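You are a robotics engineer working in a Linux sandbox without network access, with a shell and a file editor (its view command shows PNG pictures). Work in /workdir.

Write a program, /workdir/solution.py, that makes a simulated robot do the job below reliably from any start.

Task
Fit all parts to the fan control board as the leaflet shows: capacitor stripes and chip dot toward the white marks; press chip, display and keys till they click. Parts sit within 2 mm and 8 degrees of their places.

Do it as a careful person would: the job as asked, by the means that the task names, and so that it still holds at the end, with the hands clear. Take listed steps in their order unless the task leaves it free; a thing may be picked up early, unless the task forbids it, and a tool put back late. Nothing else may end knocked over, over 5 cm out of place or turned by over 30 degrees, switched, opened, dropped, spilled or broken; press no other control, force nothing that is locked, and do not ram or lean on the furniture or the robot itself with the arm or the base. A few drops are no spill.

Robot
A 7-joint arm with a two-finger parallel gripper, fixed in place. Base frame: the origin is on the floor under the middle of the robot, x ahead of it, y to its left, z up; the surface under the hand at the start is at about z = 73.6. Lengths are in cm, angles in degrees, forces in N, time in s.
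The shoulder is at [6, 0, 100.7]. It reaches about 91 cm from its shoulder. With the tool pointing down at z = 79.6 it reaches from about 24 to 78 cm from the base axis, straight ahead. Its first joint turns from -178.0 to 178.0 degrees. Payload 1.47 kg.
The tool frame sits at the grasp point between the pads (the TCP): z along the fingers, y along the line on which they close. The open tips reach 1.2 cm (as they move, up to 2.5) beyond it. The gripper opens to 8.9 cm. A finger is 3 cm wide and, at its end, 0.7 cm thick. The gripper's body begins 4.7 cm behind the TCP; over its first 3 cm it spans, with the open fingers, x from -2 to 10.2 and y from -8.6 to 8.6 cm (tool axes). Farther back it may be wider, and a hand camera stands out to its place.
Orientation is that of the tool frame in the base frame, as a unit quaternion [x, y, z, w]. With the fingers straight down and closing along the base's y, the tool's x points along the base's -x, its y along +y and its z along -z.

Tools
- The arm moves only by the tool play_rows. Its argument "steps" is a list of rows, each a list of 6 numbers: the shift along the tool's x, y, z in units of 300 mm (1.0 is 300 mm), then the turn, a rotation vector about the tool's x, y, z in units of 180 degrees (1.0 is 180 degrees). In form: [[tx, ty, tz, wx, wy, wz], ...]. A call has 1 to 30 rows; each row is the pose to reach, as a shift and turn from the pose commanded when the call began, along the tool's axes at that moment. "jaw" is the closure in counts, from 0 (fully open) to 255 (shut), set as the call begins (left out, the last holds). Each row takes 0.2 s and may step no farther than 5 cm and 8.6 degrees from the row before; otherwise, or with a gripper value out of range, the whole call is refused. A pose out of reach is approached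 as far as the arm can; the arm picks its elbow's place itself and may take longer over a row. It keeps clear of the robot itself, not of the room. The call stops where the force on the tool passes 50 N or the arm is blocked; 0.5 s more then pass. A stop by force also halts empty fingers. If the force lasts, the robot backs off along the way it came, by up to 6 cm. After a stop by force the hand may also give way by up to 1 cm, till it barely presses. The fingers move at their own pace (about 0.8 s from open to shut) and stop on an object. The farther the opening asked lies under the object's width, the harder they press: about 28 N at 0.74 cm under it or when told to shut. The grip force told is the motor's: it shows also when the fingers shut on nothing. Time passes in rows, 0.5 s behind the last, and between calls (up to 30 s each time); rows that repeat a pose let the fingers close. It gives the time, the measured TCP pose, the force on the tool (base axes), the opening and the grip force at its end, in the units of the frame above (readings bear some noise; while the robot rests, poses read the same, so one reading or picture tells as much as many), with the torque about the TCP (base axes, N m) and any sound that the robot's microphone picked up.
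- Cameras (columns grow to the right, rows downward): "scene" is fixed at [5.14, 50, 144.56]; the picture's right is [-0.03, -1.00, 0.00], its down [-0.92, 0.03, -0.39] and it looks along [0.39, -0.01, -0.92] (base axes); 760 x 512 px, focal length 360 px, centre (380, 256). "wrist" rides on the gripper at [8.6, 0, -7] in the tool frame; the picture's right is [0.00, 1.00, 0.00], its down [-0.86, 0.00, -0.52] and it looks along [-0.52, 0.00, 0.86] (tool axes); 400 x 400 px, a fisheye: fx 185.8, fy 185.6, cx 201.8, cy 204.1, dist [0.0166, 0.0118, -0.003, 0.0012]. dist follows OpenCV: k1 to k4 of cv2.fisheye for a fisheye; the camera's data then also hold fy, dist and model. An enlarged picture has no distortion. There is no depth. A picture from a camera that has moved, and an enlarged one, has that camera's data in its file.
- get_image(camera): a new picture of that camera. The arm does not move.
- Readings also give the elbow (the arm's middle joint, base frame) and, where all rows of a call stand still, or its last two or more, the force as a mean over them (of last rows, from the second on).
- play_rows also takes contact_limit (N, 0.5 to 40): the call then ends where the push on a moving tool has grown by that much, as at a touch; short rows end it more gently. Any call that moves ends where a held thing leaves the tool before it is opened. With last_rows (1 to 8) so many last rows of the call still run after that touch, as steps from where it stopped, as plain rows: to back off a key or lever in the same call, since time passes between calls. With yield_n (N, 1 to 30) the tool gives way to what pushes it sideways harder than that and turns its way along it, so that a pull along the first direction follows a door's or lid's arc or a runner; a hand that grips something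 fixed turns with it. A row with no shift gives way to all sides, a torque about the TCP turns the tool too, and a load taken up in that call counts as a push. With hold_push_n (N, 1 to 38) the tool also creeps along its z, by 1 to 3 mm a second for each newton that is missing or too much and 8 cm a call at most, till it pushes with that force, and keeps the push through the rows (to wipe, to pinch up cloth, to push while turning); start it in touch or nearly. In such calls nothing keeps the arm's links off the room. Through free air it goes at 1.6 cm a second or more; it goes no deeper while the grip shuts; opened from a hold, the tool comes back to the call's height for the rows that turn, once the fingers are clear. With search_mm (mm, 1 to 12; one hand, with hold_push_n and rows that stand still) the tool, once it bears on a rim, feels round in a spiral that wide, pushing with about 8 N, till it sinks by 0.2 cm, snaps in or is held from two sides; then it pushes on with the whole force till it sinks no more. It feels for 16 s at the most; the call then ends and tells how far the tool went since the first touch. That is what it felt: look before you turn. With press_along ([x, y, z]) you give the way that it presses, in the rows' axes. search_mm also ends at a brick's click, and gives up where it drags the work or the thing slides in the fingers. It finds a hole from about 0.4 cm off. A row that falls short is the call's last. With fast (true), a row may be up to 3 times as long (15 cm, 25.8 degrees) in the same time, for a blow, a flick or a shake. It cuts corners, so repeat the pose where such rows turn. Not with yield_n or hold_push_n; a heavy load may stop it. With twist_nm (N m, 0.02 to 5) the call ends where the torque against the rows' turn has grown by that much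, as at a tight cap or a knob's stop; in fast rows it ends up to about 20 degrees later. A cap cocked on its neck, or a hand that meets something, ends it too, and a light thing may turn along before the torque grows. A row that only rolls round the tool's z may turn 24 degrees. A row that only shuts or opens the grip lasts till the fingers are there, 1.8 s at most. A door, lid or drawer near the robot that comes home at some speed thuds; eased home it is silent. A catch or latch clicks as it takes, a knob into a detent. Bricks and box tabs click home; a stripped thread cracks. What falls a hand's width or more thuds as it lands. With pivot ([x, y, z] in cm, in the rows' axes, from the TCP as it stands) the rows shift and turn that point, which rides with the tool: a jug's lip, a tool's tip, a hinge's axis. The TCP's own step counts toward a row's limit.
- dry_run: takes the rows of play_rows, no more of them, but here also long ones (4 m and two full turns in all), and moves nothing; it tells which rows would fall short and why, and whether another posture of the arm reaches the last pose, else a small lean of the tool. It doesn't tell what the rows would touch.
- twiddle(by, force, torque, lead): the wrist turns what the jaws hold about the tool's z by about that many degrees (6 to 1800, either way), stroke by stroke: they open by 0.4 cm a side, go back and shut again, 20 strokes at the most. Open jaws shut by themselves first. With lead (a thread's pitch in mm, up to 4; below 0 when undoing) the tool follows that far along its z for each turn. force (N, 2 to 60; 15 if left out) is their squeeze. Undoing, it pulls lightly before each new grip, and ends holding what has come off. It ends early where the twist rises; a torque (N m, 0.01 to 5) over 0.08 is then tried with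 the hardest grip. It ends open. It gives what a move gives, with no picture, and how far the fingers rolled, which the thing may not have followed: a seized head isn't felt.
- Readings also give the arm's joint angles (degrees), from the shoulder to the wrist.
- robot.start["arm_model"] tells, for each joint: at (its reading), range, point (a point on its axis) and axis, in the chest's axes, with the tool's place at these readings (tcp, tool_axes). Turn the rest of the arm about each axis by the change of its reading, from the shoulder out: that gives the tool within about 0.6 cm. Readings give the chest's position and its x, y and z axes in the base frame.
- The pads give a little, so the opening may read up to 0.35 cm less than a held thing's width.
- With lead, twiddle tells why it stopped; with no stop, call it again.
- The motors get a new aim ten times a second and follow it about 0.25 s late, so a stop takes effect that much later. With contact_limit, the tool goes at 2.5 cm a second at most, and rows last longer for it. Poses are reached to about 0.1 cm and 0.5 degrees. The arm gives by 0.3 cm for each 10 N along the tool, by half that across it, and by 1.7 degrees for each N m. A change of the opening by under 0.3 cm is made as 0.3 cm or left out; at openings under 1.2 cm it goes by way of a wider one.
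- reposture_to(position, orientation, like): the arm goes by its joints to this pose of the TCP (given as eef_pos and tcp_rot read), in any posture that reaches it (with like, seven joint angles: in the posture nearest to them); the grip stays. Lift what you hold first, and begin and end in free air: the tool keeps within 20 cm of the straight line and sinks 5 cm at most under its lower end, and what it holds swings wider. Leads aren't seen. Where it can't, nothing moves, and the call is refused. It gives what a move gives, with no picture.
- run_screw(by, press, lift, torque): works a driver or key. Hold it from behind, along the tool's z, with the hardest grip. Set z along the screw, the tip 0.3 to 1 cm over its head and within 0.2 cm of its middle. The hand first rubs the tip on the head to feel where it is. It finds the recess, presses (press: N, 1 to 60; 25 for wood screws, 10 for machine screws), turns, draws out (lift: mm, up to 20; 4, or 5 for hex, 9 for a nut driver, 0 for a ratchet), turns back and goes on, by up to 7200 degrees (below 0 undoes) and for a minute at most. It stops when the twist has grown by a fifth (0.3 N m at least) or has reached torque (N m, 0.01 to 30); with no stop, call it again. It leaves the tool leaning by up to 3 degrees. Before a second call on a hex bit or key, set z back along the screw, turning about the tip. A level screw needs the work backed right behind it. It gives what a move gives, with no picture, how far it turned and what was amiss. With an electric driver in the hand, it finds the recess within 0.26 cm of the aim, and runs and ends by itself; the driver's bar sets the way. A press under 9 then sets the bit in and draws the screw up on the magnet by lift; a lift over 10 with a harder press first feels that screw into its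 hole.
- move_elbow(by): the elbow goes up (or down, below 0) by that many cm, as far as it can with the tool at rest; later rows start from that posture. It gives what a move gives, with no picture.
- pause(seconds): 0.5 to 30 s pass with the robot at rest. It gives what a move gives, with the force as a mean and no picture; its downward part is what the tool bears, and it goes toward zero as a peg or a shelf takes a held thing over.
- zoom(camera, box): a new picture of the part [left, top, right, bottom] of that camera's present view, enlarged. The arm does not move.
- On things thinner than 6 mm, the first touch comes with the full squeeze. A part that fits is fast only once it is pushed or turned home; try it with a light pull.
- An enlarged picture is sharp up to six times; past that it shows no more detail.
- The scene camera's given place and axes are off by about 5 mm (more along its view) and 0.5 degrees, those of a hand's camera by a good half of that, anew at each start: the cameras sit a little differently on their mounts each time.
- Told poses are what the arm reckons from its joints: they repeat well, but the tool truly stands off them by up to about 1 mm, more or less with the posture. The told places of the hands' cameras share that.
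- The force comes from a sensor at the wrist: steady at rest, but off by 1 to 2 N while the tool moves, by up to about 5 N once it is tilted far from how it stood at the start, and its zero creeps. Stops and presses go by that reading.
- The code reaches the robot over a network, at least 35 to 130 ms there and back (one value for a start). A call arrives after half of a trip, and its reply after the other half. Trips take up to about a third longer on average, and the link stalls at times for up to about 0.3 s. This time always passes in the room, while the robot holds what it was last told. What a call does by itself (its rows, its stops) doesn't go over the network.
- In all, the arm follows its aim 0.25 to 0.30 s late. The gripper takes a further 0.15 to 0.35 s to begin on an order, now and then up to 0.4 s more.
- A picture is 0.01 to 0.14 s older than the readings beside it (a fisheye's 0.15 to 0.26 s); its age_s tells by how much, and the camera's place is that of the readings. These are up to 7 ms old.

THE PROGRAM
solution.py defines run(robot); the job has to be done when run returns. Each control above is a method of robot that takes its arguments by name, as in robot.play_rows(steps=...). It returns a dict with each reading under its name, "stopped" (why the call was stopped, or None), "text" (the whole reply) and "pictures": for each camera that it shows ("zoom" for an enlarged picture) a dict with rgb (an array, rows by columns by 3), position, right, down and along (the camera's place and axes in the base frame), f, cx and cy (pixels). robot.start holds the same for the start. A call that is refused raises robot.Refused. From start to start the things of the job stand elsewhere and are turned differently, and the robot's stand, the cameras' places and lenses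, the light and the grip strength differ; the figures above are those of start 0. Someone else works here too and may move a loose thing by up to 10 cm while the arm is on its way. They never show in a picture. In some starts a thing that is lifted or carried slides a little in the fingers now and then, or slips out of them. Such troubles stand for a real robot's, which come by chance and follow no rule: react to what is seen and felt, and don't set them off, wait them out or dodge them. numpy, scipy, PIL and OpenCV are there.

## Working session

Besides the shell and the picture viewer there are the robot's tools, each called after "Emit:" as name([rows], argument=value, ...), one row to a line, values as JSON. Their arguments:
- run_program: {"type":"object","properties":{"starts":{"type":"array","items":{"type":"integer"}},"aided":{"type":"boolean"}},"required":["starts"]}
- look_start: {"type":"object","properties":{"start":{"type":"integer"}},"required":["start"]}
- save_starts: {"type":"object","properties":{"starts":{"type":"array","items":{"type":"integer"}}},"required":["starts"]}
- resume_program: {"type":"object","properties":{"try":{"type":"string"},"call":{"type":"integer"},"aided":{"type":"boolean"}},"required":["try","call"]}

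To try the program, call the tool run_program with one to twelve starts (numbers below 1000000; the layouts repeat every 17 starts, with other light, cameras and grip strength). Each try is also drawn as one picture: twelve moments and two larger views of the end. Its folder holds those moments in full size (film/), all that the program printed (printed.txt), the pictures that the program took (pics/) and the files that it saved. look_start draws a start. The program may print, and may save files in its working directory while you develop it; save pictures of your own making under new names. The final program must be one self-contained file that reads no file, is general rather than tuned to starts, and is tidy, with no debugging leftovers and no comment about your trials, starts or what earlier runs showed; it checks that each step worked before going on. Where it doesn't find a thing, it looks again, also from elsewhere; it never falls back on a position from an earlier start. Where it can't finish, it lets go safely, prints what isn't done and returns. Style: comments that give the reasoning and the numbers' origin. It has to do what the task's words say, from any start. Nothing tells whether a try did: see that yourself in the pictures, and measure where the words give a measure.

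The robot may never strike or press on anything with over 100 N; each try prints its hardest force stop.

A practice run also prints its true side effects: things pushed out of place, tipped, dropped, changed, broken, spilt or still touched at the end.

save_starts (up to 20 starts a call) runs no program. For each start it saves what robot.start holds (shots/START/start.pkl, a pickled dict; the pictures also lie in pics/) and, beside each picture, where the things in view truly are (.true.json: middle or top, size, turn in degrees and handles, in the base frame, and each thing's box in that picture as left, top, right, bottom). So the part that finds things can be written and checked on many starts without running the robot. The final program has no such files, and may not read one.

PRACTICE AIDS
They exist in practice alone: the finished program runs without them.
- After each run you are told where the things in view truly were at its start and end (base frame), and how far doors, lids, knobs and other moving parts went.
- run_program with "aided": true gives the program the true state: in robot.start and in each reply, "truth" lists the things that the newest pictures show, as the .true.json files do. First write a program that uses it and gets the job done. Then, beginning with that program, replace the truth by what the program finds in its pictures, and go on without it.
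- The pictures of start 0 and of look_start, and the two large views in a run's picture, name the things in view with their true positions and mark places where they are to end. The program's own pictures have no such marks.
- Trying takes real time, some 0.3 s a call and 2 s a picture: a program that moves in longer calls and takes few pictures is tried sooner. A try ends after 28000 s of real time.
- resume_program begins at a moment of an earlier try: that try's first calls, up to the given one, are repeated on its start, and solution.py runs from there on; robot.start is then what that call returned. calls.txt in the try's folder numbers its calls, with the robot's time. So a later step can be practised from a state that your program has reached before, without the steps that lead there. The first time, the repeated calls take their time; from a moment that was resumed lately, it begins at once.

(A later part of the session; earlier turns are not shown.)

Emit:
run_program(starts=[145,146,147,148,149,150,151,152,153,154,155,156])

```text
start 145: the program ran to its end; ended at 2194 s after 1559 calls; force stops 0; side effects: none; picture: runs/044_start145/film.png
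truly, at the start (base frame, cm): fan control board middle [40.6, 5.9, 77.0], turned -9.0 degrees; round buzzer middle [34.8, 48.3, 75.7], turned -86.0 degrees; terminal strip middle [40.9, 35.4, 76.9], turned -89.0 degrees; blue relay middle [46.3, 35.5, 76.9], turned -89.0 degrees; blue relay middle [46.4, 30.2, 76.9], turned -89.0 degrees; blue relay middle [46.5, 24.9, 76.9], turned -89.0 degrees; small purple capacitor middle [47.4, -22.2, 77.1], turned 91.0 degrees; small purple capacitor middle [47.5, -27.5, 77.1], turned -89.0 degrees; tall brown capacitor middle [31.1, -37.5, 75.8], turned 45.0 degrees; tall brown capacitor middle [47.3, -16.9, 77.4], turned 91.0 degrees; yellow filter capacitor middle [44.9, 46.4, 75.5], turned -61.0 degrees; copper choke middle [36.9, 39.9, 75.7], turned -14.0 degrees; finned board cooler middle [40.8, -36.7, 75.8], turned -150.0 degrees; grey motor capacitor middle [59.1, -19.1, 75.7], turned -47.0 degrees; small transformer middle [57.0, 44.8, 76.6], turned -145.0 degrees; long chip middle [41.1, 24.8, 76.4], turned -89.0 degrees
truly, at the end (base frame, cm): fan control board middle [40.6, 5.9, 77.0], turned -9.0 degrees; round buzzer middle [34.8, 48.3, 75.7], turned -86.0 degrees; terminal strip middle [40.9, 35.4, 76.9], turned -89.0 degrees; blue relay middle [46.3, 35.5, 76.9], turned -89.0 degrees; blue relay middle [46.4, 30.2, 76.9], turned -89.0 degrees; blue relay middle [46.5, 24.9, 76.9], turned -89.0 degrees; small purple capacitor middle [47.5, -27.5, 77.1], turned -89.0 degrees; tall brown capacitor middle [31.1, -37.5, 75.8], turned 45.0 degrees; tall brown capacitor middle [47.3, -16.9, 77.4], turned 91.0 degrees; yellow filter capacitor middle [44.9, 46.4, 75.5], turned -61.0 degrees; copper choke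 middle [36.9, 39.9, 75.7], turned -14.0 degrees; finned board cooler middle [40.8, -36.7, 75.8], turned -150.0 degrees; grey motor capacitor middle [59.1, -19.1, 75.7], turned -47.0 degrees; small transformer middle [57.0, 44.8, 76.6], turned -145.0 degrees; long chip middle [35.1, 3.2, 79.0], turned -10.0 degrees; two-digit display middle [29.8, 4.0, 78.9], turned -9.0 degrees
chip: after pressing, its top is +0.14 cm off
chip: the fingers can neither grip it nor push it clear
chip: the fingers can neither grip it nor push it clear
chip: the fingers missed it
chip: the fingers can neither grip it nor push it clear
chip: the fingers can neither grip it nor push it clear
chip: the fingers can neither grip it nor push it clear
Not fitted: chip, white key, white key, white key, red key, terminal strip, buzzer, relay, relay, relay, purple capacitor, purple capacitor, brown capacitor, brown capacitor, choke, yellow capacitor, grey capacitor, cooler, transformer

start 146: the program ran to its end; ended at 2487 s after 1731 calls; force stops 0; side effects: none; picture: runs/044_start146/film.png
truly, at the start (base frame, cm): fan control board middle [37.2, 45.8, 76.7], turned -46.0 degrees; round buzzer middle [1.5, 71.4, 75.4], turned -166.0 degrees; terminal strip middle [12.2, 65.9, 76.6], turned -45.0 degrees; blue relay middle [16.0, 69.7, 76.6], turned -45.0 degrees; blue relay middle [19.7, 65.9, 76.6], turned -45.0 degrees; blue relay middle [23.4, 62.1, 76.6], turned -45.0 degrees; small purple capacitor middle [55.2, 30.0, 76.8], turned -79.0 degrees; small purple capacitor middle [60.3, 24.8, 76.8], turned -45.0 degrees; tall brown capacitor middle [38.9, 26.2, 75.5], turned -96.0 degrees; tall brown capacitor middle [52.8, 32.4, 77.1], turned 135.0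 degrees; yellow filter capacitor middle [24.4, 81.3, 75.2], turned 50.0 degrees; copper choke middle [14.6, 76.8, 75.5], turned -174.0 degrees; finned board cooler middle [63.1, 11.9, 75.5], turned 121.0 degrees; grey motor capacitor middle [44.4, 13.6, 75.4], turned -149.0 degrees; small transformer middle [8.4, 52.5, 76.3], turned -125.0 degrees; long chip middle [19.6, 58.3, 76.1], turned -45.0 degrees
truly, at the end (base frame, cm): fan control board middle [37.2, 45.9, 76.7], turned -46.0 degrees; round buzzer middle [33.8, 44.2, 78.2], turned 134.0 degrees; terminal strip middle [32.7, 55.8, 78.4], turned -46.0 degrees; blue relay middle [35.0, 48.3, 78.4], turned -46.0 degrees; blue relay middle [32.5, 50.8, 78.4], turned -46.0 degrees; blue relay middle [30.1, 53.3, 78.4], turned -46.0 degrees; small purple capacitor middle [44.3, 38.5, 78.6], turned -42.0 degrees; small purple capacitor middle [42.1, 40.8, 78.6], turned -46.0 degrees; tall brown capacitor middle [37.3, 45.5, 78.9], turned -46.0 degrees; tall brown capacitor middle [39.7, 43.0, 78.9], turned -46.0 degrees; yellow filter capacitor middle [35.5, 52.9, 78.6], turned 134.0 degrees; copper choke middle [38.0, 50.3, 78.6], turned 136.0 degrees; finned board cooler middle [43.9, 44.2, 78.9], turned -46.0 degrees; grey motor capacitor middle [46.9, 41.0, 78.8], turned 134.0 degrees; small transformer middle [40.7, 47.5, 79.0], turned -46.0 degrees; long chip middle [30.9, 47.3, 78.4], turned -46.0 degrees
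purple capacitor: it sticks in the foam
purple capacitor: stopped on the way down (stopped in row 1: the force on the tool changed by as much as was asked; the commanded pose now lies on the row's line, as far along as the tool got)
brown capacitor: it is not where it was seen
grey capacitor: held like this, it cannot reach its seat
All parts are fitted.

start 147: the program ran to its end; ended at 1392 s after 1045 calls; force stops 0; side effects: none; picture: runs/044_start147/film.png
truly, at the start (base frame, cm): fan control board middle [39.4, 49.1, 75.6], turned -45.0 degrees; round buzzer middle [23.6, 76.8, 75.3], turned -135.0 degrees; terminal strip middle [15.3, 69.5, 75.5], turned -45.0 degrees; blue relay middle [19.1, 73.3, 75.5], turned -45.0 degrees; blue relay middle [22.8, 69.5, 75.5], turned -45.0 degrees; blue relay middle [26.6, 65.8, 75.5], turned -45.0 degrees; small purple capacitor middle [59.8, 32.4, 75.7], turned 135.0 degrees; small purple capacitor middle [63.6, 28.7, 75.7], turned -45.0 degrees; tall brown capacitor middle [54.7, 41.2, 74.4], turned 40.0 degrees; tall brown capacitor middle [56.1, 36.2, 76.0], turned 135.0 degrees; yellow filter capacitor middle [6.2, 78.4, 74.1], turned 106.0 degrees; copper choke middle [34.4, 66.0, 74.3], turned 83.0 degrees; finned board cooler middle [37.7, 26.3, 74.4], turned -58.0 degrees; grey motor capacitor middle [44.0, 32.6, 74.3], turned -46.0 degrees; small transformer middle [2.2, 72.2, 75.2], turned 17.0 degrees; long chip middle [22.8, 62.0, 75.0], turned -45.0 degrees
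truly, at the end (base frame, cm): fan control board middle [39.4, 49.1, 75.6], turned -45.0 degrees; round buzzer middle [24.2, 78.9, 75.3], turned -122.0 degrees; terminal strip middle [34.7, 58.9, 77.3], turned 134.0 degrees; blue relay middle [20.6, 74.4, 75.5], turned -32.0 degrees; blue relay middle [25.1, 71.6, 75.5], turned -32.0 degrees; blue relay middle [29.6, 68.7, 75.5], turned -32.0 degrees; small purple capacitor middle [59.8, 32.4, 75.7], turned 135.0 degrees; small purple capacitor middle [63.6, 28.7, 75.7], turned -45.0 degrees; tall brown capacitor middle [54.7, 41.2, 74.4], turned 40.0 degrees; tall brown capacitor middle [56.1, 36.2, 76.0], turned 135.0 degrees; yellow filter capacitor middle [6.2, 78.4, 74.1], turned 106.0 degrees; copper choke middle [34.4, 66.0, 74.3], turned 83.0 degrees; grey motor capacitor middle [44.0, 32.6, 74.3], turned -46.0 degrees; small transformer middle [2.2, 72.2, 75.2], turned 17.0 degrees; long chip middle [33.1, 50.4, 77.3], turned -45.0 degrees; two-digit display middle [29.6, 53.8, 77.5], turned -45.0 degrees
buzzer: it sticks in the foam
buzzer: it slipped out of the fingers
buzzer: it sticks in the foam, and there is no room to lever it out
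buzzer: it sticks in the foam, and there is no room to lever it out
buzzer: it sticks in the foam, and there is no room to lever it out
Not fitted: buzzer, relay, relay, relay, purple capacitor, purple capacitor, brown capacitor, brown capacitor, choke, yellow capacitor, grey capacitor, cooler, transformer

start 148: the program ran to its end; ended at 2476 s after 1779 calls; force stops 0; side effects: none; picture: runs/044_start148/film.png
truly, at the start (base frame, cm): fan control board middle [52.6, 8.4, 75.6], turned -96.0 degrees; round buzzer middle [56.6, 43.3, 75.3], turned 112.0 degrees; terminal strip middle [45.9, 39.7, 75.5], turned -87.0 degrees; blue relay middle [51.3, 39.9, 75.5], turned -87.0 degrees; blue relay middle [51.6, 34.7, 75.5], turned -87.0 degrees; blue relay middle [51.9, 29.4, 75.5], turned -87.0 degrees; small purple capacitor middle [54.2, -17.7, 75.8], turned 93.0 degrees; small purple capacitor middle [54.5, -23.0, 75.8], turned -87.0 degrees; tall brown capacitor middle [54.9, -30.6, 74.4], turned -28.0 degrees; tall brown capacitor middle [54.0, -12.4, 76.1], turned 93.0 degrees; yellow filter capacitor middle [57.3, 29.0, 75.8], turned 25.0 degrees; copper choke middle [51.6, 48.0, 74.4], turned 86.0 degrees; finned board cooler middle [70.8, -21.1, 74.4], turned -28.0 degrees; grey motor capacitor middle [45.9, -32.1, 74.3], turned 148.0 degrees; small transformer middle [64.0, 39.5, 75.3], turned -152.0 degrees; long chip middle [46.5, 29.1, 75.1], turned -87.0 degrees
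truly, at the end (base frame, cm): fan control board middle [52.6, 8.4, 75.6], turned -96.0 degrees; round buzzer middle [49.2, 10.0, 77.2], turned -97.0 degrees; terminal strip middle [57.3, 18.3, 77.3], turned 84.0 degrees; blue relay middle [53.7, 18.7, 77.3], turned -96.0 degrees; blue relay middle [53.0, 11.7, 77.4], turned -96.0 degrees; blue relay middle [53.4, 15.2, 77.3], turned -96.0 degrees; small purple capacitor middle [51.9, 1.4, 77.6], turned -96.0 degrees; small purple capacitor middle [51.6, -1.7, 77.6], turned -96.0 degrees; tall brown capacitor middle [52.4, 8.1, 77.9], turned -97.0 degrees; tall brown capacitor middle [52.1, 4.6, 77.9], turned -96.0 degrees; yellow filter capacitor middle [56.9, 14.3, 77.5], turned 84.0 degrees; copper choke middle [56.5, 10.7, 77.5], turned 82.0 degrees; finned board cooler middle [55.6, 2.3, 77.8], turned 84.0 degrees; grey motor capacitor middle [55.1, -2.1, 77.8], turned 84.0 degrees; small transformer middle [56.1, 6.7, 78.0], turned -96.0 degrees; long chip middle [49.6, 14.2, 77.4], turned -96.0 degrees
buzzer: it sticks in the foam
yellow capacitor: it sticks in the foam
All parts are fitted.

start 149: the program ran to its end; ended at 3948 s after 2741 calls; force stops 0; side effects: none; picture: runs/044_start149/film.png
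truly, at the start (base frame, cm): fan control board middle [47.1, 2.3, 76.5], turned -104.0 degrees; round buzzer middle [38.4, 42.8, 75.3], turned -99.0 degrees; terminal strip middle [42.5, 34.5, 76.4], turned -92.0 degrees; blue relay middle [47.9, 34.3, 76.5], turned -92.0 degrees; blue relay middle [47.8, 29.0, 76.5], turned -92.0 degrees; blue relay middle [47.6, 23.7, 76.5], turned -92.0 degrees; small purple capacitor middle [45.9, -28.7, 76.7], turned -92.0 degrees; tall brown capacitor middle [39.0, -33.4, 75.3], turned -3.0 degrees; tall brown capacitor middle [46.2, -18.1, 77.0], turned 88.0 degrees; yellow filter capacitor middle [60.3, 34.5, 75.1], turned -74.0 degrees; copper choke middle [43.0, 42.4, 75.3], turned 86.0 degrees; finned board cooler middle [51.2, -35.8, 75.3], turned -30.0 degrees; grey motor capacitor middle [31.6, -2.9, 75.2], turned -19.0 degrees; small transformer middle [55.3, 43.1, 76.2], turned -16.0 degrees; long chip middle [42.2, 23.9, 76.0], turned -92.0 degrees; two-digit display middle [42.4, 29.2, 76.2], turned -92.0 degrees
truly, at the end (base frame, cm): fan control board middle [47.1, 2.3, 76.5], turned -104.0 degrees; round buzzer middle [43.9, 4.3, 78.1], turned -105.0 degrees; terminal strip middle [53.1, 11.5, 78.2], turned -104.0 degrees; blue relay middle [47.9, 5.5, 78.3], turned -104.0 degrees; blue relay middle [48.8, 8.9, 78.3], turned -104.0 degrees; blue relay middle [49.6, 12.3, 78.3], turned -104.0 degrees; small purple capacitor middle [44.7, -7.6, 78.5], turned -105.0 degrees; small purple capacitor middle [45.4, -4.5, 78.5], turned -102.0 degrees; tall brown capacitor middle [46.9, 2.1, 78.8], turned -103.0 degrees; tall brown capacitor middle [46.0, -1.3, 78.8], turned -105.0 degrees; yellow filter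 capacitor middle [52.2, 7.6, 78.4], turned -104.0 degrees; copper choke middle [51.3, 4.1, 78.4], turned 76.0 degrees; finned board cooler middle [49.2, -4.2, 78.7], turned 76.0 degrees; grey motor capacitor middle [48.2, -8.5, 78.7], turned 76.0 degrees; small transformer middle [50.3, 0.2, 78.9], turned -104.0 degrees; long chip middle [44.9, 8.4, 78.3], turned -104.0 degrees
purple capacitor: it sticks in the foam
brown capacitor: it is not where it was seen
All parts are fitted.

start 150: the program ran to its end; ended at 2148 s after 1494 calls; force stops 3, the hardest at 50 N; side effects: none; picture: runs/044_start150/film.png
truly, at the start (base frame, cm): fan control board middle [44.4, 9.7, 75.1], turned 2.0 degrees; round buzzer middle [52.2, 49.5, 73.9], turned -141.0 degrees; terminal strip middle [45.6, 39.1, 75.0], turned -91.0 degrees; blue relay middle [51.0, 39.1, 75.1], turned -91.0 degrees; blue relay middle [50.9, 33.8, 75.1], turned -91.0 degrees; blue relay middle [50.9, 28.5, 75.1], turned -91.0 degrees; small purple capacitor middle [50.2, -18.6, 75.3], turned 89.0 degrees; small purple capacitor middle [50.1, -23.9, 75.3], turned -91.0 degrees; tall brown capacitor middle [36.5, -30.9, 74.0], turned 20.0 degrees; tall brown capacitor middle [50.3, -13.3, 75.6], turned 89.0 degrees; yellow filter capacitor middle [35.9, 29.5, 73.8], turned -90.0 degrees; copper choke middle [47.1, 45.3, 73.9], turned 84.0 degrees; finned board cooler middle [30.4, -24.0, 73.9], turned 178.0 degrees; grey motor capacitor middle [45.5, -7.8, 73.8], turned 160.0 degrees; small transformer middle [34.3, 47.0, 74.8], turned -63.0 degrees; long chip middle [45.5, 28.5, 74.6], turned -91.0 degrees
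truly, at the end (base frame, cm): fan control board middle [43.5, 8.8, 75.1], turned 6.0 degrees; round buzzer middle [42.7, 5.1, 76.7], turned -174.0 degrees; terminal strip middle [32.9, 11.3, 76.8], turned -174.0 degrees; blue relay middle [36.7, 8.1, 76.9], turned 6.0 degrees; blue relay middle [40.2, 8.5, 76.9], turned 6.0 degrees; blue relay middle [33.3, 7.8, 76.9], turned 6.0 degrees; small purple capacitor middle [50.5, 9.5, 77.1], turned 5.0 degrees; small purple capacitor middle [53.6, 9.8, 77.1], turned 5.0 degrees; tall brown capacitor middle [43.8, 8.6, 77.4], turned 4.0 degrees; tall brown capacitor middle [47.3, 9.0, 77.4], turned 7.0 degrees; yellow filter capacitor middle [36.9, 11.8, 77.0], turned 6.0 degrees; copper choke middle [40.4, 12.1, 77.0], turned -173.0 degrees; finned board cooler middle [48.9, 13.0, 77.3], turned -174.0 degrees; grey motor capacitor middle [53.3, 13.4, 77.3], turned 5.0 degrees; small transformer middle [44.4, 12.5, 77.5], turned 6.0 degrees; long chip middle [38.5, 4.7, 76.9], turned 6.0 degrees
All parts are fitted.

start 151: the program ran to its end; ended at 3312 s after 2244 calls; force stops 0; side effects: none; picture: runs/044_start151/film.png
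truly, at the start (base frame, cm): fan control board middle [42.8, 44.1, 75.3], turned -41.0 degrees; round buzzer middle [32.7, 77.3, 74.0], turned 55.0 degrees; terminal strip middle [18.7, 63.0, 75.2], turned -43.0 degrees; blue relay middle [22.4, 66.9, 75.2], turned -43.0 degrees; blue relay middle [26.2, 63.3, 75.2], turned -43.0 degrees; blue relay middle [30.1, 59.7, 75.2], turned -43.0 degrees; small purple capacitor middle [64.8, 27.8, 75.4], turned 137.0 degrees; small purple capacitor middle [68.6, 24.2, 75.4], turned -43.0 degrees; tall brown capacitor middle [41.8, 28.0, 74.1], turned 61.0 degrees; tall brown capacitor middle [60.9, 31.4, 75.7], turned 137.0 degrees; yellow filter capacitor middle [8.7, 63.3, 73.8], turned 93.0 degrees; copper choke middle [29.3, 76.5, 74.0], turned 145.0 degrees; finned board cooler middle [71.7, 14.4, 74.1], turned 82.0 degrees; grey motor capacitor middle [79.1, 33.6, 74.0], turned -136.0 degrees; small transformer middle [17.4, 78.0, 74.9], turned -34.0 degrees; long chip middle [26.5, 55.8, 74.7], turned -43.0 degrees
truly, at the end (base frame, cm): fan control board middle [73.7, 26.6, 75.3], turned -43.0 degrees; round buzzer middle [70.4, 24.8, 76.8], turned -43.0 degrees; terminal strip middle [68.6, 36.2, 77.0], turned 137.0 degrees; blue relay middle [66.1, 33.6, 77.0], turned -43.0 degrees; blue relay middle [68.7, 31.2, 77.0], turned -42.0 degrees; blue relay middle [71.3, 28.8, 77.0], turned -43.0 degrees; small purple capacitor middle [78.9, 21.8, 77.2], turned -43.0 degrees; small purple capacitor middle [81.2, 19.7, 77.2], turned -43.0 degrees; tall brown capacitor middle [73.8, 26.2, 77.5], turned -43.0 degrees; tall brown capacitor middle [76.3, 23.9, 77.5], turned -43.0 degrees; yellow filter capacitor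 middle [71.5, 33.5, 77.2], turned 137.0 degrees; copper choke middle [74.2, 31.0, 77.2], turned 137.0 degrees; finned board cooler middle [80.4, 25.3, 77.5], turned 137.0 degrees; grey motor capacitor middle [83.9, 22.7, 77.4], turned -32.0 degrees; small transformer middle [17.4, 78.0, 74.9], turned -34.0 degrees; long chip middle [67.3, 27.6, 77.0], turned -43.0 degrees
choke: the fingers missed it
cooler: it does not stand in its seat
chip: the board is not in sight
chip: the board is not in sight
chip: the board is not in sight
chip: the board is not in sight
chip: the board is not in sight
chip: the board is not in sight
Not fitted: chip, white key, white key, white key, red key, terminal strip, buzzer, relay, relay, purple capacitor, purple capacitor, brown capacitor, brown capacitor, choke, cooler, transformer

start 152: the program ran to its end; ended at 1935 s after 1326 calls; force stops 0; side effects: none; picture: runs/044_start152/film.png
truly, at the start (base frame, cm): fan control board middle [46.3, 5.5, 76.5], turned 73.0 degrees; round buzzer middle [35.5, 21.9, 75.2], turned 39.0 degrees; terminal strip middle [49.5, 37.2, 76.4], turned -97.0 degrees; blue relay middle [54.9, 36.6, 76.4], turned -97.0 degrees; blue relay middle [54.3, 31.3, 76.4], turned -97.0 degrees; blue relay middle [53.7, 26.0, 76.4], turned -97.0 degrees; small purple capacitor middle [48.2, -20.7, 76.7], turned 83.0 degrees; small purple capacitor middle [47.6, -26.0, 76.7], turned -97.0 degrees; tall brown capacitor middle [32.0, -0.1, 75.3], turned 176.0 degrees; tall brown capacitor middle [48.8, -15.5, 77.0], turned 83.0 degrees; yellow filter capacitor middle [38.3, 27.9, 75.4], turned -157.0 degrees; copper choke middle [58.4, 19.8, 75.3], turned -1.0 degrees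; finned board cooler middle [63.8, -33.6, 75.3], turned -97.0 degrees; grey motor capacitor middle [43.1, -32.4, 75.2], turned -153.0 degrees; small transformer middle [48.3, 50.0, 76.2], turned 129.0 degrees; long chip middle [48.3, 26.7, 76.0], turned -97.0 degrees
truly, at the end (base frame, cm): fan control board middle [46.3, 5.6, 76.5], turned 73.0 degrees; round buzzer middle [49.4, 3.4, 78.1], turned 73.0 degrees; terminal strip middle [39.9, -3.3, 78.2], turned -107.0 degrees; blue relay middle [45.4, 2.4, 78.2], turned 73.0 degrees; blue relay middle [43.3, -4.3, 78.2], turned 73.0 degrees; blue relay middle [44.4, -0.9, 78.2], turned 73.0 degrees; small purple capacitor middle [48.4, 12.4, 78.5], turned 74.0 degrees; small purple capacitor middle [49.3, 15.3, 78.5], turned 74.0 degrees; tall brown capacitor middle [46.6, 5.8, 78.8], turned 73.0 degrees; tall brown capacitor middle [47.6, 9.1, 78.8], turned 73.0 degrees; yellow filter capacitor middle [41.0, 0.6, 78.4], turned 73.0 degrees; copper choke middle [42.1, 4.0, 78.4], turned 70.0 degrees; finned board cooler middle [44.6, 12.2, 78.7], turned -106.0 degrees; grey motor capacitor middle [45.8, 16.4, 78.7], turned -108.0 degrees; small transformer middle [43.2, 7.9, 78.9], turned 73.0 degrees; long chip middle [48.2, -0.6, 78.3], turned 73.0 degrees
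All parts are fitted.

start 153: the program ran to its end; ended at 1985 s after 1393 calls; force stops 0; side effects: none; picture: runs/044_start153/film.png
truly, at the start (base frame, cm): fan control board middle [32.2, 42.2, 75.5], turned -42.0 degrees; round buzzer middle [31.4, 75.0, 74.2], turned 57.0 degrees; terminal strip middle [9.1, 63.4, 75.4], turned -47.0 degrees; blue relay middle [13.1, 67.2, 75.4], turned -47.0 degrees; blue relay middle [16.7, 63.3, 75.4], turned -47.0 degrees; blue relay middle [20.3, 59.4, 75.4], turned -47.0 degrees; tall brown capacitor middle [65.1, 29.2, 74.3], turned -155.0 degrees; tall brown capacitor middle [49.0, 29.0, 75.9], turned 133.0 degrees; yellow filter capacitor middle [7.1, 48.4, 74.0], turned 148.0 degrees; copper choke middle [25.2, 76.8, 74.2], turned -120.0 degrees; finned board cooler middle [25.1, 28.9, 74.3], turned 30.0 degrees; grey motor capacitor middle [35.4, 54.3, 74.2], turned 142.0 degrees; small transformer middle [7.9, 74.4, 75.1], turned -84.0 degrees; long chip middle [16.4, 55.7, 74.9], turned -47.0 degrees; two-digit display middle [12.8, 59.6, 75.1], turned -47.0 degrees; red key cap middle [29.9, 20.9, 74.0], turned -155.0 degrees
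truly, at the end (base frame, cm): fan control board middle [28.0, 40.2, 75.5], turned -41.0 degrees; round buzzer middle [24.8, 38.3, 77.0], turned 141.0 degrees; terminal strip middle [22.6, 49.7, 77.2], turned 139.0 degrees; blue relay middle [22.9, 44.6, 77.2], turned -41.0 degrees; blue relay middle [25.5, 42.4, 77.2], turned -41.0 degrees; blue relay middle [20.2, 46.9, 77.2], turned -41.0 degrees; small purple capacitor middle [33.4, 35.5, 77.4], turned -41.0 degrees; small purple capacitor middle [35.8, 33.5, 77.4], turned -40.0 degrees; tall brown capacitor middle [28.1, 39.8, 77.7], turned -41.0 degrees; tall brown capacitor middle [30.8, 37.6, 77.7], turned -41.0 degrees; yellow filter capacitor middle [25.6, 47.0, 77.4], turned -41.0 degrees; copper choke middle [28.4, 44.7, 77.4], turned 139.0 degrees; finned board cooler middle [34.8, 39.1, 77.7], turned 139.0 degrees; grey motor capacitor middle [38.1, 36.3, 77.6], turned 139.0 degrees; small transformer middle [31.4, 42.1, 77.8], turned -41.0 degrees; long chip middle [21.6, 41.0, 77.2], turned -41.0 degrees
Looking around: the board is not where it was seen
All parts are fitted.

start 154: the program ran to its end; ended at 2434 s after 1649 calls; force stops 0; side effects: none; picture: runs/044_start154/film.png
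truly, at the start (base frame, cm): fan control board middle [35.9, 45.8, 75.5], turned -45.0 degrees; round buzzer middle [25.9, 76.7, 74.3], turned 140.0 degrees; terminal strip middle [10.7, 65.9, 75.4], turned -43.0 degrees; blue relay middle [14.4, 69.8, 75.5], turned -43.0 degrees; blue relay middle [18.3, 66.2, 75.5], turned -43.0 degrees; blue relay middle [22.1, 62.6, 75.5], turned -43.0 degrees; small purple capacitor middle [56.7, 30.6, 75.7], turned 137.0 degrees; small purple capacitor middle [60.6, 27.0, 75.7], turned -43.0 degrees; tall brown capacitor middle [33.7, 30.9, 74.4], turned -14.0 degrees; tall brown capacitor middle [52.8, 34.2, 76.0], turned 137.0 degrees; yellow filter capacitor middle [-1.9, 62.2, 74.1], turned 1.0 degrees; copper choke middle [32.0, 65.8, 74.3], turned -131.0 degrees; finned board cooler middle [26.9, 25.2, 74.3], turned 154.0 degrees; grey motor capacitor middle [49.6, 48.3, 74.2], turned -113.0 degrees; small transformer middle [4.3, 70.7, 75.2], turned 164.0 degrees; long chip middle [18.5, 58.6, 75.0], turned -43.0 degrees
truly, at the end (base frame, cm): fan control board middle [36.0, 45.8, 75.5], turned -45.0 degrees; round buzzer middle [32.6, 44.2, 77.1], turned -45.0 degrees; terminal strip middle [31.3, 55.7, 77.2], turned 135.0 degrees; blue relay middle [33.6, 48.2, 77.3], turned -45.0 degrees; blue relay middle [28.7, 53.2, 77.3], turned -46.0 degrees; blue relay middle [31.2, 50.7, 77.3], turned -46.0 degrees; small purple capacitor middle [40.9, 40.7, 77.5], turned -45.0 degrees; small purple capacitor middle [43.1, 38.6, 77.5], turned -43.0 degrees; tall brown capacitor middle [36.0, 45.5, 77.8], turned -43.0 degrees; tall brown capacitor middle [38.5, 43.0, 77.8], turned -47.0 degrees; yellow filter capacitor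 middle [34.1, 52.8, 77.4], turned -45.0 degrees; copper choke middle [36.6, 50.3, 77.4], turned 135.0 degrees; finned board cooler middle [42.6, 44.2, 77.7], turned 135.0 degrees; grey motor capacitor middle [45.7, 41.1, 77.7], turned 134.0 degrees; small transformer middle [39.5, 47.4, 77.9], turned -46.0 degrees; long chip middle [29.6, 47.1, 77.3], turned -45.0 degrees
All parts are fitted.

start 155: the program ran to its end; ended at 2334 s after 1674 calls; force stops 0; side effects: none; picture: runs/044_start155/film.png
truly, at the start (base frame, cm): fan control board middle [50.9, 11.1, 76.5], turned -80.0 degrees; round buzzer middle [55.7, 50.9, 75.2], turned -30.0 degrees; terminal strip middle [45.5, 42.7, 76.4], turned -87.0 degrees; blue relay middle [50.9, 43.0, 76.4], turned -87.0 degrees; blue relay middle [51.2, 37.7, 76.4], turned -87.0 degrees; blue relay middle [51.5, 32.4, 76.4], turned -87.0 degrees; small purple capacitor middle [54.0, -14.6, 76.6], turned 93.0 degrees; small purple capacitor middle [54.3, -19.9, 76.6], turned -87.0 degrees; tall brown capacitor middle [74.0, -16.5, 75.3], turned -13.0 degrees; tall brown capacitor middle [53.7, -9.3, 76.9], turned 93.0 degrees; yellow filter capacitor middle [33.8, 47.1, 75.0], turned 116.0 degrees; copper choke middle [53.3, 56.7, 75.2], turned 15.0 degrees; finned board cooler middle [33.2, -11.4, 75.3], turned -113.0 degrees; grey motor capacitor middle [65.4, -32.2, 75.2], turned -49.0 degrees; small transformer middle [45.7, 51.3, 76.1], turned 76.0 degrees; long chip middle [46.1, 32.1, 75.9], turned -87.0 degrees
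truly, at the end (base frame, cm): fan control board middle [51.0, 11.2, 76.5], turned -80.0 degrees; round buzzer middle [47.2, 11.7, 78.0], turned -76.0 degrees; terminal strip middle [52.7, 21.9, 78.2], turned 100.0 degrees; blue relay middle [49.8, 17.9, 78.2], turned -80.0 degrees; blue relay middle [49.1, 21.3, 78.2], turned -80.0 degrees; blue relay middle [50.4, 14.4, 78.2], turned -80.0 degrees; small purple capacitor middle [52.2, 4.2, 78.4], turned -80.0 degrees; small purple capacitor middle [52.8, 1.1, 78.4], turned -80.0 degrees; tall brown capacitor middle [50.8, 10.9, 78.7], turned -80.0 degrees; tall brown capacitor middle [51.5, 7.4, 78.7], turned -79.0 degrees; yellow filter capacitor middle [53.4, 18.0, 78.4], turned -80.0 degrees; copper choke middle [54.0, 14.5, 78.4], turned 100.0 degrees; finned board cooler middle [55.5, 6.1, 78.7], turned 100.0 degrees; grey motor capacitor middle [56.3, 1.8, 78.6], turned 100.0 degrees; small transformer middle [54.7, 10.5, 78.8], turned -80.0 degrees; long chip middle [46.5, 15.8, 78.2], turned -80.0 degrees
brown capacitor: it is not where it was seen
All parts are fitted.

start 156: the program ran to its end; ended at 2364 s after 1685 calls; force stops 0; side effects: none; picture: runs/044_start156/film.png
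truly, at the start (base frame, cm): fan control board middle [44.7, 44.4, 76.5], turned -56.0 degrees; round buzzer middle [12.1, 75.9, 75.2], turned 120.0 degrees; terminal strip middle [20.0, 63.8, 76.4], turned -49.0 degrees; blue relay middle [24.0, 67.4, 76.4], turned -49.0 degrees; blue relay middle [27.5, 63.4, 76.4], turned -49.0 degrees; blue relay middle [31.0, 59.4, 76.4], turned -49.0 degrees; small purple capacitor middle [62.1, 24.0, 76.6], turned 131.0 degrees; small purple capacitor middle [65.6, 20.0, 76.6], turned -49.0 degrees; tall brown capacitor middle [46.4, 23.7, 75.3], turned -137.0 degrees; tall brown capacitor middle [58.6, 28.0, 76.9], turned 131.0 degrees; yellow filter capacitor middle [35.2, 74.0, 75.0], turned 93.0 degrees; copper choke middle [42.8, 76.5, 75.2], turned -121.0 degrees; finned board cooler middle [41.9, 24.3, 75.3], turned 98.0 degrees; grey motor capacitor middle [65.2, 11.8, 75.2], turned 74.0 degrees; small transformer middle [20.7, 47.2, 76.1], turned -54.0 degrees; long chip middle [27.0, 55.8, 75.9], turned -49.0 degrees
truly, at the end (base frame, cm): fan control board middle [44.8, 44.5, 76.5], turned -56.0 degrees; round buzzer middle [41.1, 43.5, 78.0], turned -56.0 degrees; terminal strip middle [42.0, 55.0, 78.2], turned 124.0 degrees; blue relay middle [42.9, 47.2, 78.2], turned -56.0 degrees; blue relay middle [41.0, 50.1, 78.2], turned -56.0 degrees; blue relay middle [39.0, 53.0, 78.2], turned -56.0 degrees; small purple capacitor middle [48.8, 38.6, 78.4], turned -57.0 degrees; small purple capacitor middle [50.5, 36.0, 78.4], turned -56.0 degrees; tall brown capacitor middle [44.8, 44.1, 78.7], turned -56.0 degrees; tall brown capacitor middle [46.7, 41.2, 78.7], turned -55.0 degrees; yellow filter capacitor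 middle [44.2, 51.7, 78.4], turned -56.0 degrees; copper choke middle [46.3, 48.7, 78.4], turned -56.0 degrees; finned board cooler middle [51.0, 41.7, 78.7], turned 124.0 degrees; grey motor capacitor middle [53.5, 38.0, 78.6], turned -56.0 degrees; small transformer middle [48.5, 45.4, 78.8], turned -56.0 degrees; long chip middle [38.8, 46.9, 78.2], turned -56.0 degrees
choke: the fingers missed it
All parts are fitted.
```

```bash
cd /workdir && cat dev/sh.py && ls runs/044_start151 runs/044_start151/film && head -5 runs/044_start151/calls.txt && wc -l runs/044_start151/calls.txt && ls runs/044_start151/pics | grep -c zoom.png; cat src/50_arm.py
```

```text
"""sh.py RUN first last cols size: contact sheet of a run's zooms"""
from replay import *
R=Fake('../runs/'+sys.argv[1],0); a,b,c,s=map(int,sys.argv[2:6]); step=int(sys.argv[6]) if len(sys.argv)>6 else 1; ims=[]
print(len(R.L))
for k in range(a,min(b,len(R.L)),step):
    im=cv2.resize(R.pic(k)['rgb'],(s,s),interpolation=cv2.INTER_AREA); cv2.putText(im,str(k),(2,12),0,.4,(0,0,255),1); ims.append(im)
sheet(ims,c)
runs/044_start151:
calls.txt
film
film.png
pics
printed.txt
solution.py

runs/044_start151/film:
00_0s.png
01_73s.png
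02_141s.png
03_310s.png
04_589s.png
05_897s.png
06_1107s.png
07_1514s.png
08_2065s.png
09_2674s.png
10_2964s.png
11_3312s.png
1 0.1 s get_image
2 3.9 s reposture_to
3 5.3 s pause
4 5.4 s zoom
5 7.3 s reposture_to
2237 runs/044_start151/calls.txt
601


# ---------------------------------------------------------------------------
# Moving
# ---------------------------------------------------------------------------

GIVE = np.array([0.015, 0.015, 0.04])  # cm for each newton: the arm's, and downward the pads' too


class Trouble(Exception):
    """A step did not work; whoever catches this looks again and tries anew."""
    weight = 1  # toward giving a part up


class NoWay(Trouble):
    """The arm cannot get to a pose."""


class Cornered(Trouble):
    """The fingers cannot get around a part."""


class Setback(Trouble):
    """A trouble that is not worth more than two further tries."""
    weight = 3


FAULTS = (Trouble, ValueError)  # the latter comes from a fit that has nothing to go on


def leaning(azimuth, lean=0.0, twist=0.0):
    """Tool axes that point down and outward by the lean; untwisted, the camera is outermost."""
    return turns(2, azimuth) @ turns(1, -lean) @ turns(2, twist) @ turns(0, 180)


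def azimuth_of(point):
    return heading(point - SHOULDER)


class Arm:
    """The robot's controls and its newest readings."""

    def __init__(self, robot):
        self.robot = robot
        self.load = np.zeros((0, 3))  # points over the held part, in the tool frame
        self.clicked = False
        self.note(robot.start)
        self.zero = self.force  # the force read while nothing was touched
        self.given = 0 * UP     # how far a push has given way to the side

    def note(self, reply):
        """Keep a reply's readings; tells whether its call ran to the end."""
        self.tool = pose(reply["eef_pos"], Rotation.from_quat(reply["tcp_rot"]).as_matrix())
        self.joints, self.width = np.array(reply["joint angles"]), reply["width"]
        self.grip_force = reply["grip_force"]
        self.force = np.array(reply.get("mean force", reply["wrist_force"]))
        self.stopped = reply.get("stopped")
        self.clicked |= "snap" in str(reply.get("heard"))
        self.settled = False
        return not self.stopped

    def settle(self):
        """A picture lags the readings by 0.2 s, and the arm still creeps 0.1 cm after a move."""
        if not self.settled:
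            self.note(self.robot.pause(seconds=0.7))
            self.settled = True

    @property
    def tip(self):
        return apply(self.tool, UP * tip_reach(self.width))

    def shift(self, way=0 * UP, turn=0 * UP, pace=2.5, rest=2, width=None, **options):
        """A straight move in base axes, at pace cm a row; rest rows let the arm settle."""
        count = min(int(max(norm(way) / pace, norm(turn) / 5)) + 1, 30 - rest)
        shares = np.arange(1, count + 1) / count
        if "contact_limit" not in options:
            shares = np.sin(shares * np.pi / 2)
        if width is not None:
            options["jaw"] = int(np.clip(round(255 * (1 - width / FULL_WIDTH)), 0, 255))
        row = np.r_[way @ self.tool[:3, :3] / 30, turn @ self.tool[:3, :3] / 180]
        steps = np.outer(np.r_[shares, np.ones(rest)], row).tolist()
        return self.note(self.robot.play_rows(steps=steps, **options))

    def move(self, goal, **options):
        return self.shift(goal[:3, 3] - self.tool[:3, 3], rotvec(goal @ inv(self.tool)), **options)

    def set_width(self, width):
        self.shift(width=width, rest=1)

    def touch(self, way, force=3.0):
        """Creep along the way; tells whether something was met. A stop acts 0.25 s late, which
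        at 0.5 cm/s adds 4 N."""
        return not self.shift(way, pace=0.1, contact_limit=force)

    @property
    def bearing(self):
        return (self.force - self.zero)[2]

    def push(self, force, done):
        """Bears down in steps, up to a force. Left alone the arm would also push sideways, with
        some 40 % of that, which shifts the board; so it gives way to the side."""
        for _ in range(10):
            if self.bearing > force or done():
                break
            way = GIVE * [*(self.force - self.zero)[:2], -min(9, force + 3 - self.bearing)]
            self.given = self.given + way * [1, 1, 0]
            self.shift(way, pace=0.2)

    def ease(self, lift=0.0):
        """Takes the push off by the way it came, and rises."""
        self.shift(UP * (GIVE[2] * self.bearing + lift) - self.given)
        self.given = 0 * UP

    def gap(self, bodies, joints):
        tool = forward(joints)[0]
        load = bodies.distance(apply(tool, self.load)).min() if len(self.load) else np.inf
        return min(body_gap(bodies, tool, self.width, joints),
                   finger_gap(bodies, tool, self.width), load)

    def route(self, goal, bodies, refused):
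        """Postures to pass through so that turning the joints evenly keeps clear of the bodies.

        refused: pairs of postures between which the robot found no way.
        """
        first, (last, strain) = self.joints, best_posture(goal, fine=True)
        if np.isinf(strain):
            raise NoWay("the arm does not reach there")
        # On the way the hand may come a little closer to things than it is at either end.
        closest = min(self.gap(bodies, first), self.gap(bodies, last), 3.0)
        needed = closest - 0.3 * abs(closest) - 0.1
        stops = [first, last]
        for tool, joints in ((self.tool, first), (goal, last)):
            inward = -ring(azimuth_of(tool[:3, 3]))
            for way, like in product((6 * UP, 12 * UP + 6 * inward), (joints, None)):
                posture, strain = best_posture(pose(way) @ tool, like=like)
                stops += [posture] * bool(np.isfinite(strain))
            # Drawn in, 30 cm over the table, the hand is free to turn; but only away from the wall.
            stops += [np.array([joints[0], -20, 0, 120, 0, 80, q[6]]) for q in (first, last)]
            stops += [np.array([azimuth, -20, 0, 110, *joints[4:]]) for azimuth in (joints[0], 30)]
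        queue, reached = [(0.0, [0])], set()
        while queue:
            cost, path = heappop(queue)
            if path[-1] in reached:
                continue
            if len(path) > 1:
                a, b = stops[path[-2]], stops[path[-1]]
                between = np.linspace(a, b, int(np.abs(b - a).max() / 2.5) + 3)[1:]
                if (any(np.abs(leg - [a, b]).max() < 3 for leg in refused)
                        or any(self.gap(bodies, q) < needed for q in between)):
                    continue
            if path[-1] == 1:
                return [stops[k] for k in path[1:]]
            reached.add(path[-1])
            for k, stop in enumerate(stops):
                heappush(queue, (cost + 100 + norm(stop - stops[path[-1]]), path + [k]))
        raise NoWay("no free way leads there")

    def turn_joints(self, joints):
        """Tells whether the arm took the posture; it may reach the same pose in another one.

        Wide swings are halved. The robot goes straight by its joints only if the tool keeps
        near the straight line (20 cm, and 5 cm under it), and refuses to swing a load far.
        """
        goal = forward(joints)[0]
        ends = np.array([self.tool[:3, 3], goal[:3, 3]])
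        way = np.array([forward(q)[0][:3, 3] for q in np.linspace(self.joints, joints, 9)])
        if (norm(way - np.linspace(*ends, 9), axis=1).max() < 17
                and way[:, 2].min() > ends[:, 2].min() - 4):
            try:
                if self.note(self.robot.reposture_to(
                        position=goal[:3, 3].tolist(), like=joints.tolist(),
                        orientation=Rotation.from_matrix(goal[:3, :3]).as_quat().tolist())):
                    return np.abs(joints - self.joints).max() < 30
                kind = Trouble if "left the tool" in self.stopped else Setback
                raise kind(f"stopped on the way ({self.stopped})")
            except self.robot.Refused:
                if np.abs(joints - self.joints).max() < 20:
                    raise
        return self.turn_joints((self.joints + joints) / 2) and self.turn_joints(joints)

    def travel(self, goal, bodies):
        """Follows a route, and plans a new one wherever the robot departs from it."""
        refused = []
        while len(refused) < 5:
            with suppress(self.robot.Refused):
                for joints in self.route(goal, bodies, refused):
                    if not self.turn_joints(joints):
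                        break
                if norm((goal - self.tool)[:3, 3]) < 1 and norm(rotvec(goal @ inv(self.tool))) < 5:
                    return
            refused.append(np.array([self.joints, joints]))
        raise NoWay("the robot finds no way there")
```

View /workdir/runs/044_start151/film.png

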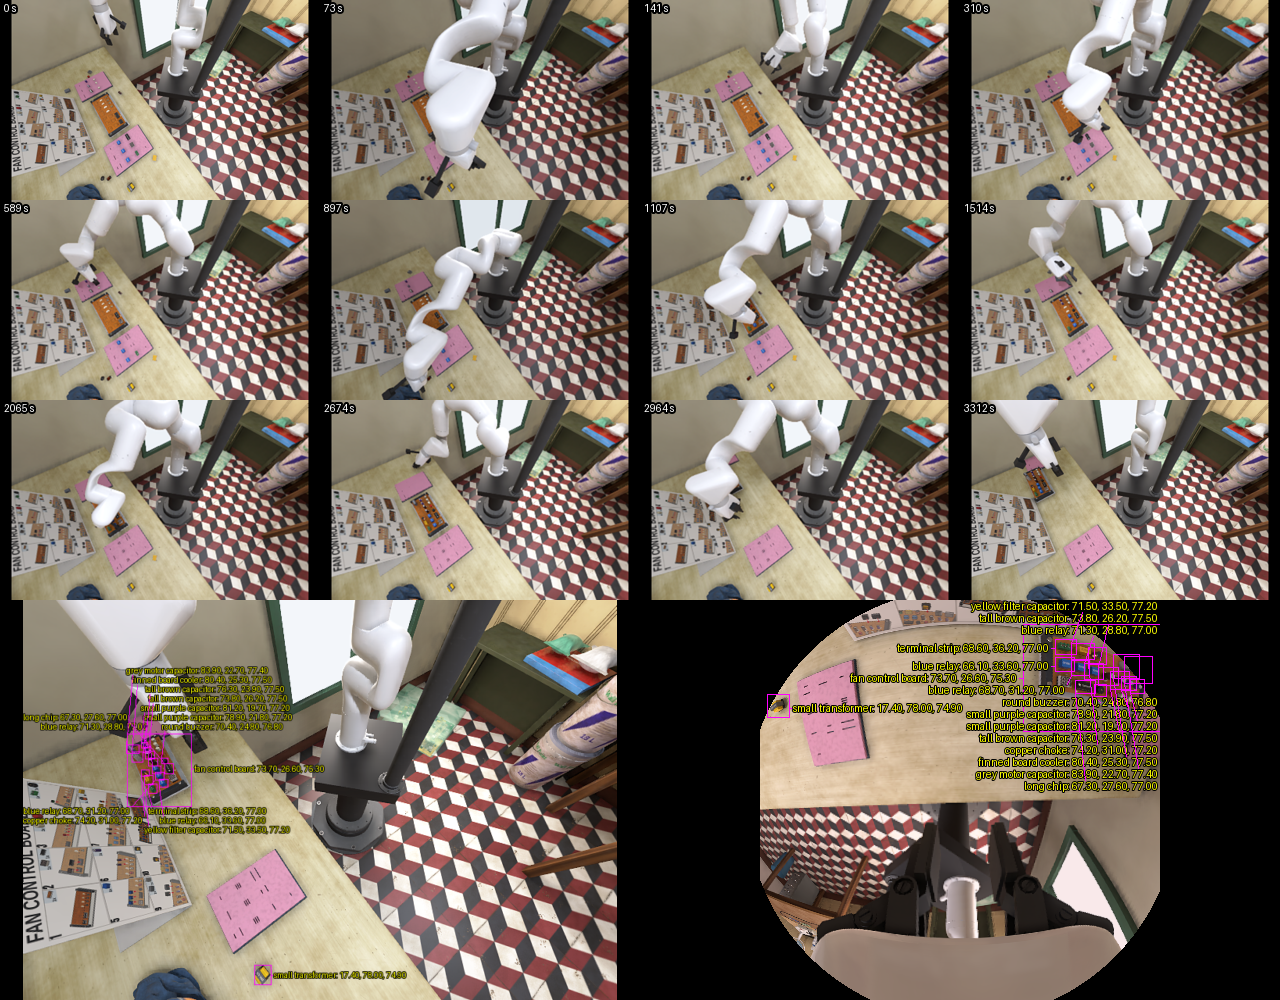

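View /workdir/runs/044_start145/film.png

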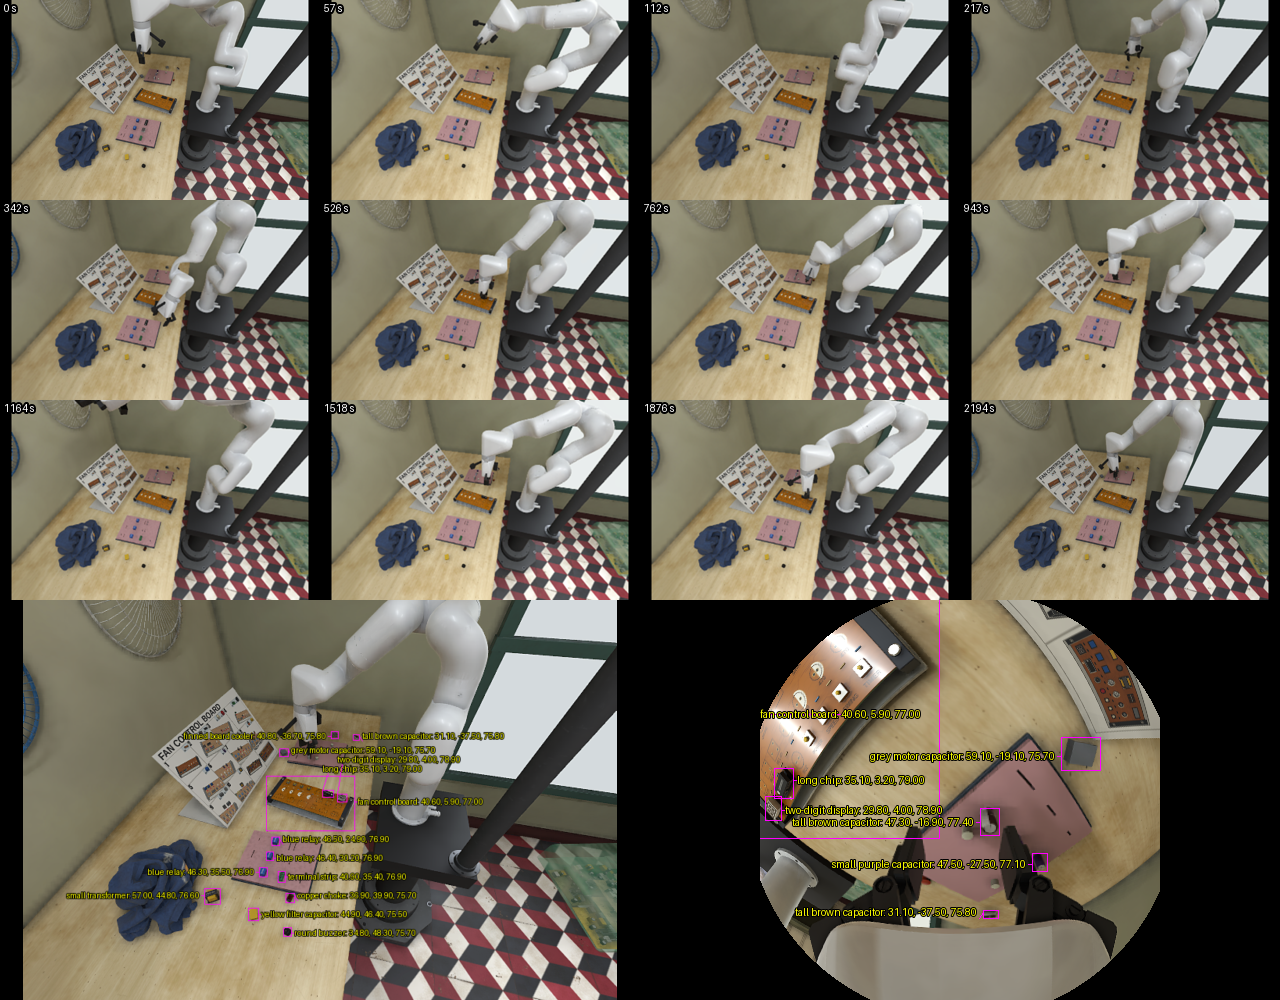

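```bash
cd /workdir/dev && python3 sh.py 044_start151 395 601 13 120 2 && cp ../v/a.png ../v/b.png && python3 sh.py 044_start145 128 188 10 150 && cd .. && ls runs/044_start151/pics | grep zoom.png | sort -n | sed -n '396p;450p;500p;540p;560p' ; sed -n 1,3p runs/044_start151/pics/$(ls runs/044_start151/pics | grep zoom.json | sort -n | sed -n 500p) | cut -c1-600; grep -v "play_rows$\|reposture_to$\|pause$\|zoom$" runs/044_start150/calls.txt | head
```

```text
601
594
1742_zoom.png
1950_zoom.png
2065_zoom.png
2147_zoom.png
2205_zoom.png
{"position": [44.75, 17.79, 92.26], "right": [0.5624, -0.8269, 0.0051], "down": [-0.8268, -0.5622, 0.0194], "along": [-0.0132, -0.0152, -0.9998], "f": 431.9, "cx": 537.8, "cy": 616.9, "age_s": 0.184}
1 0.1 s get_image
```

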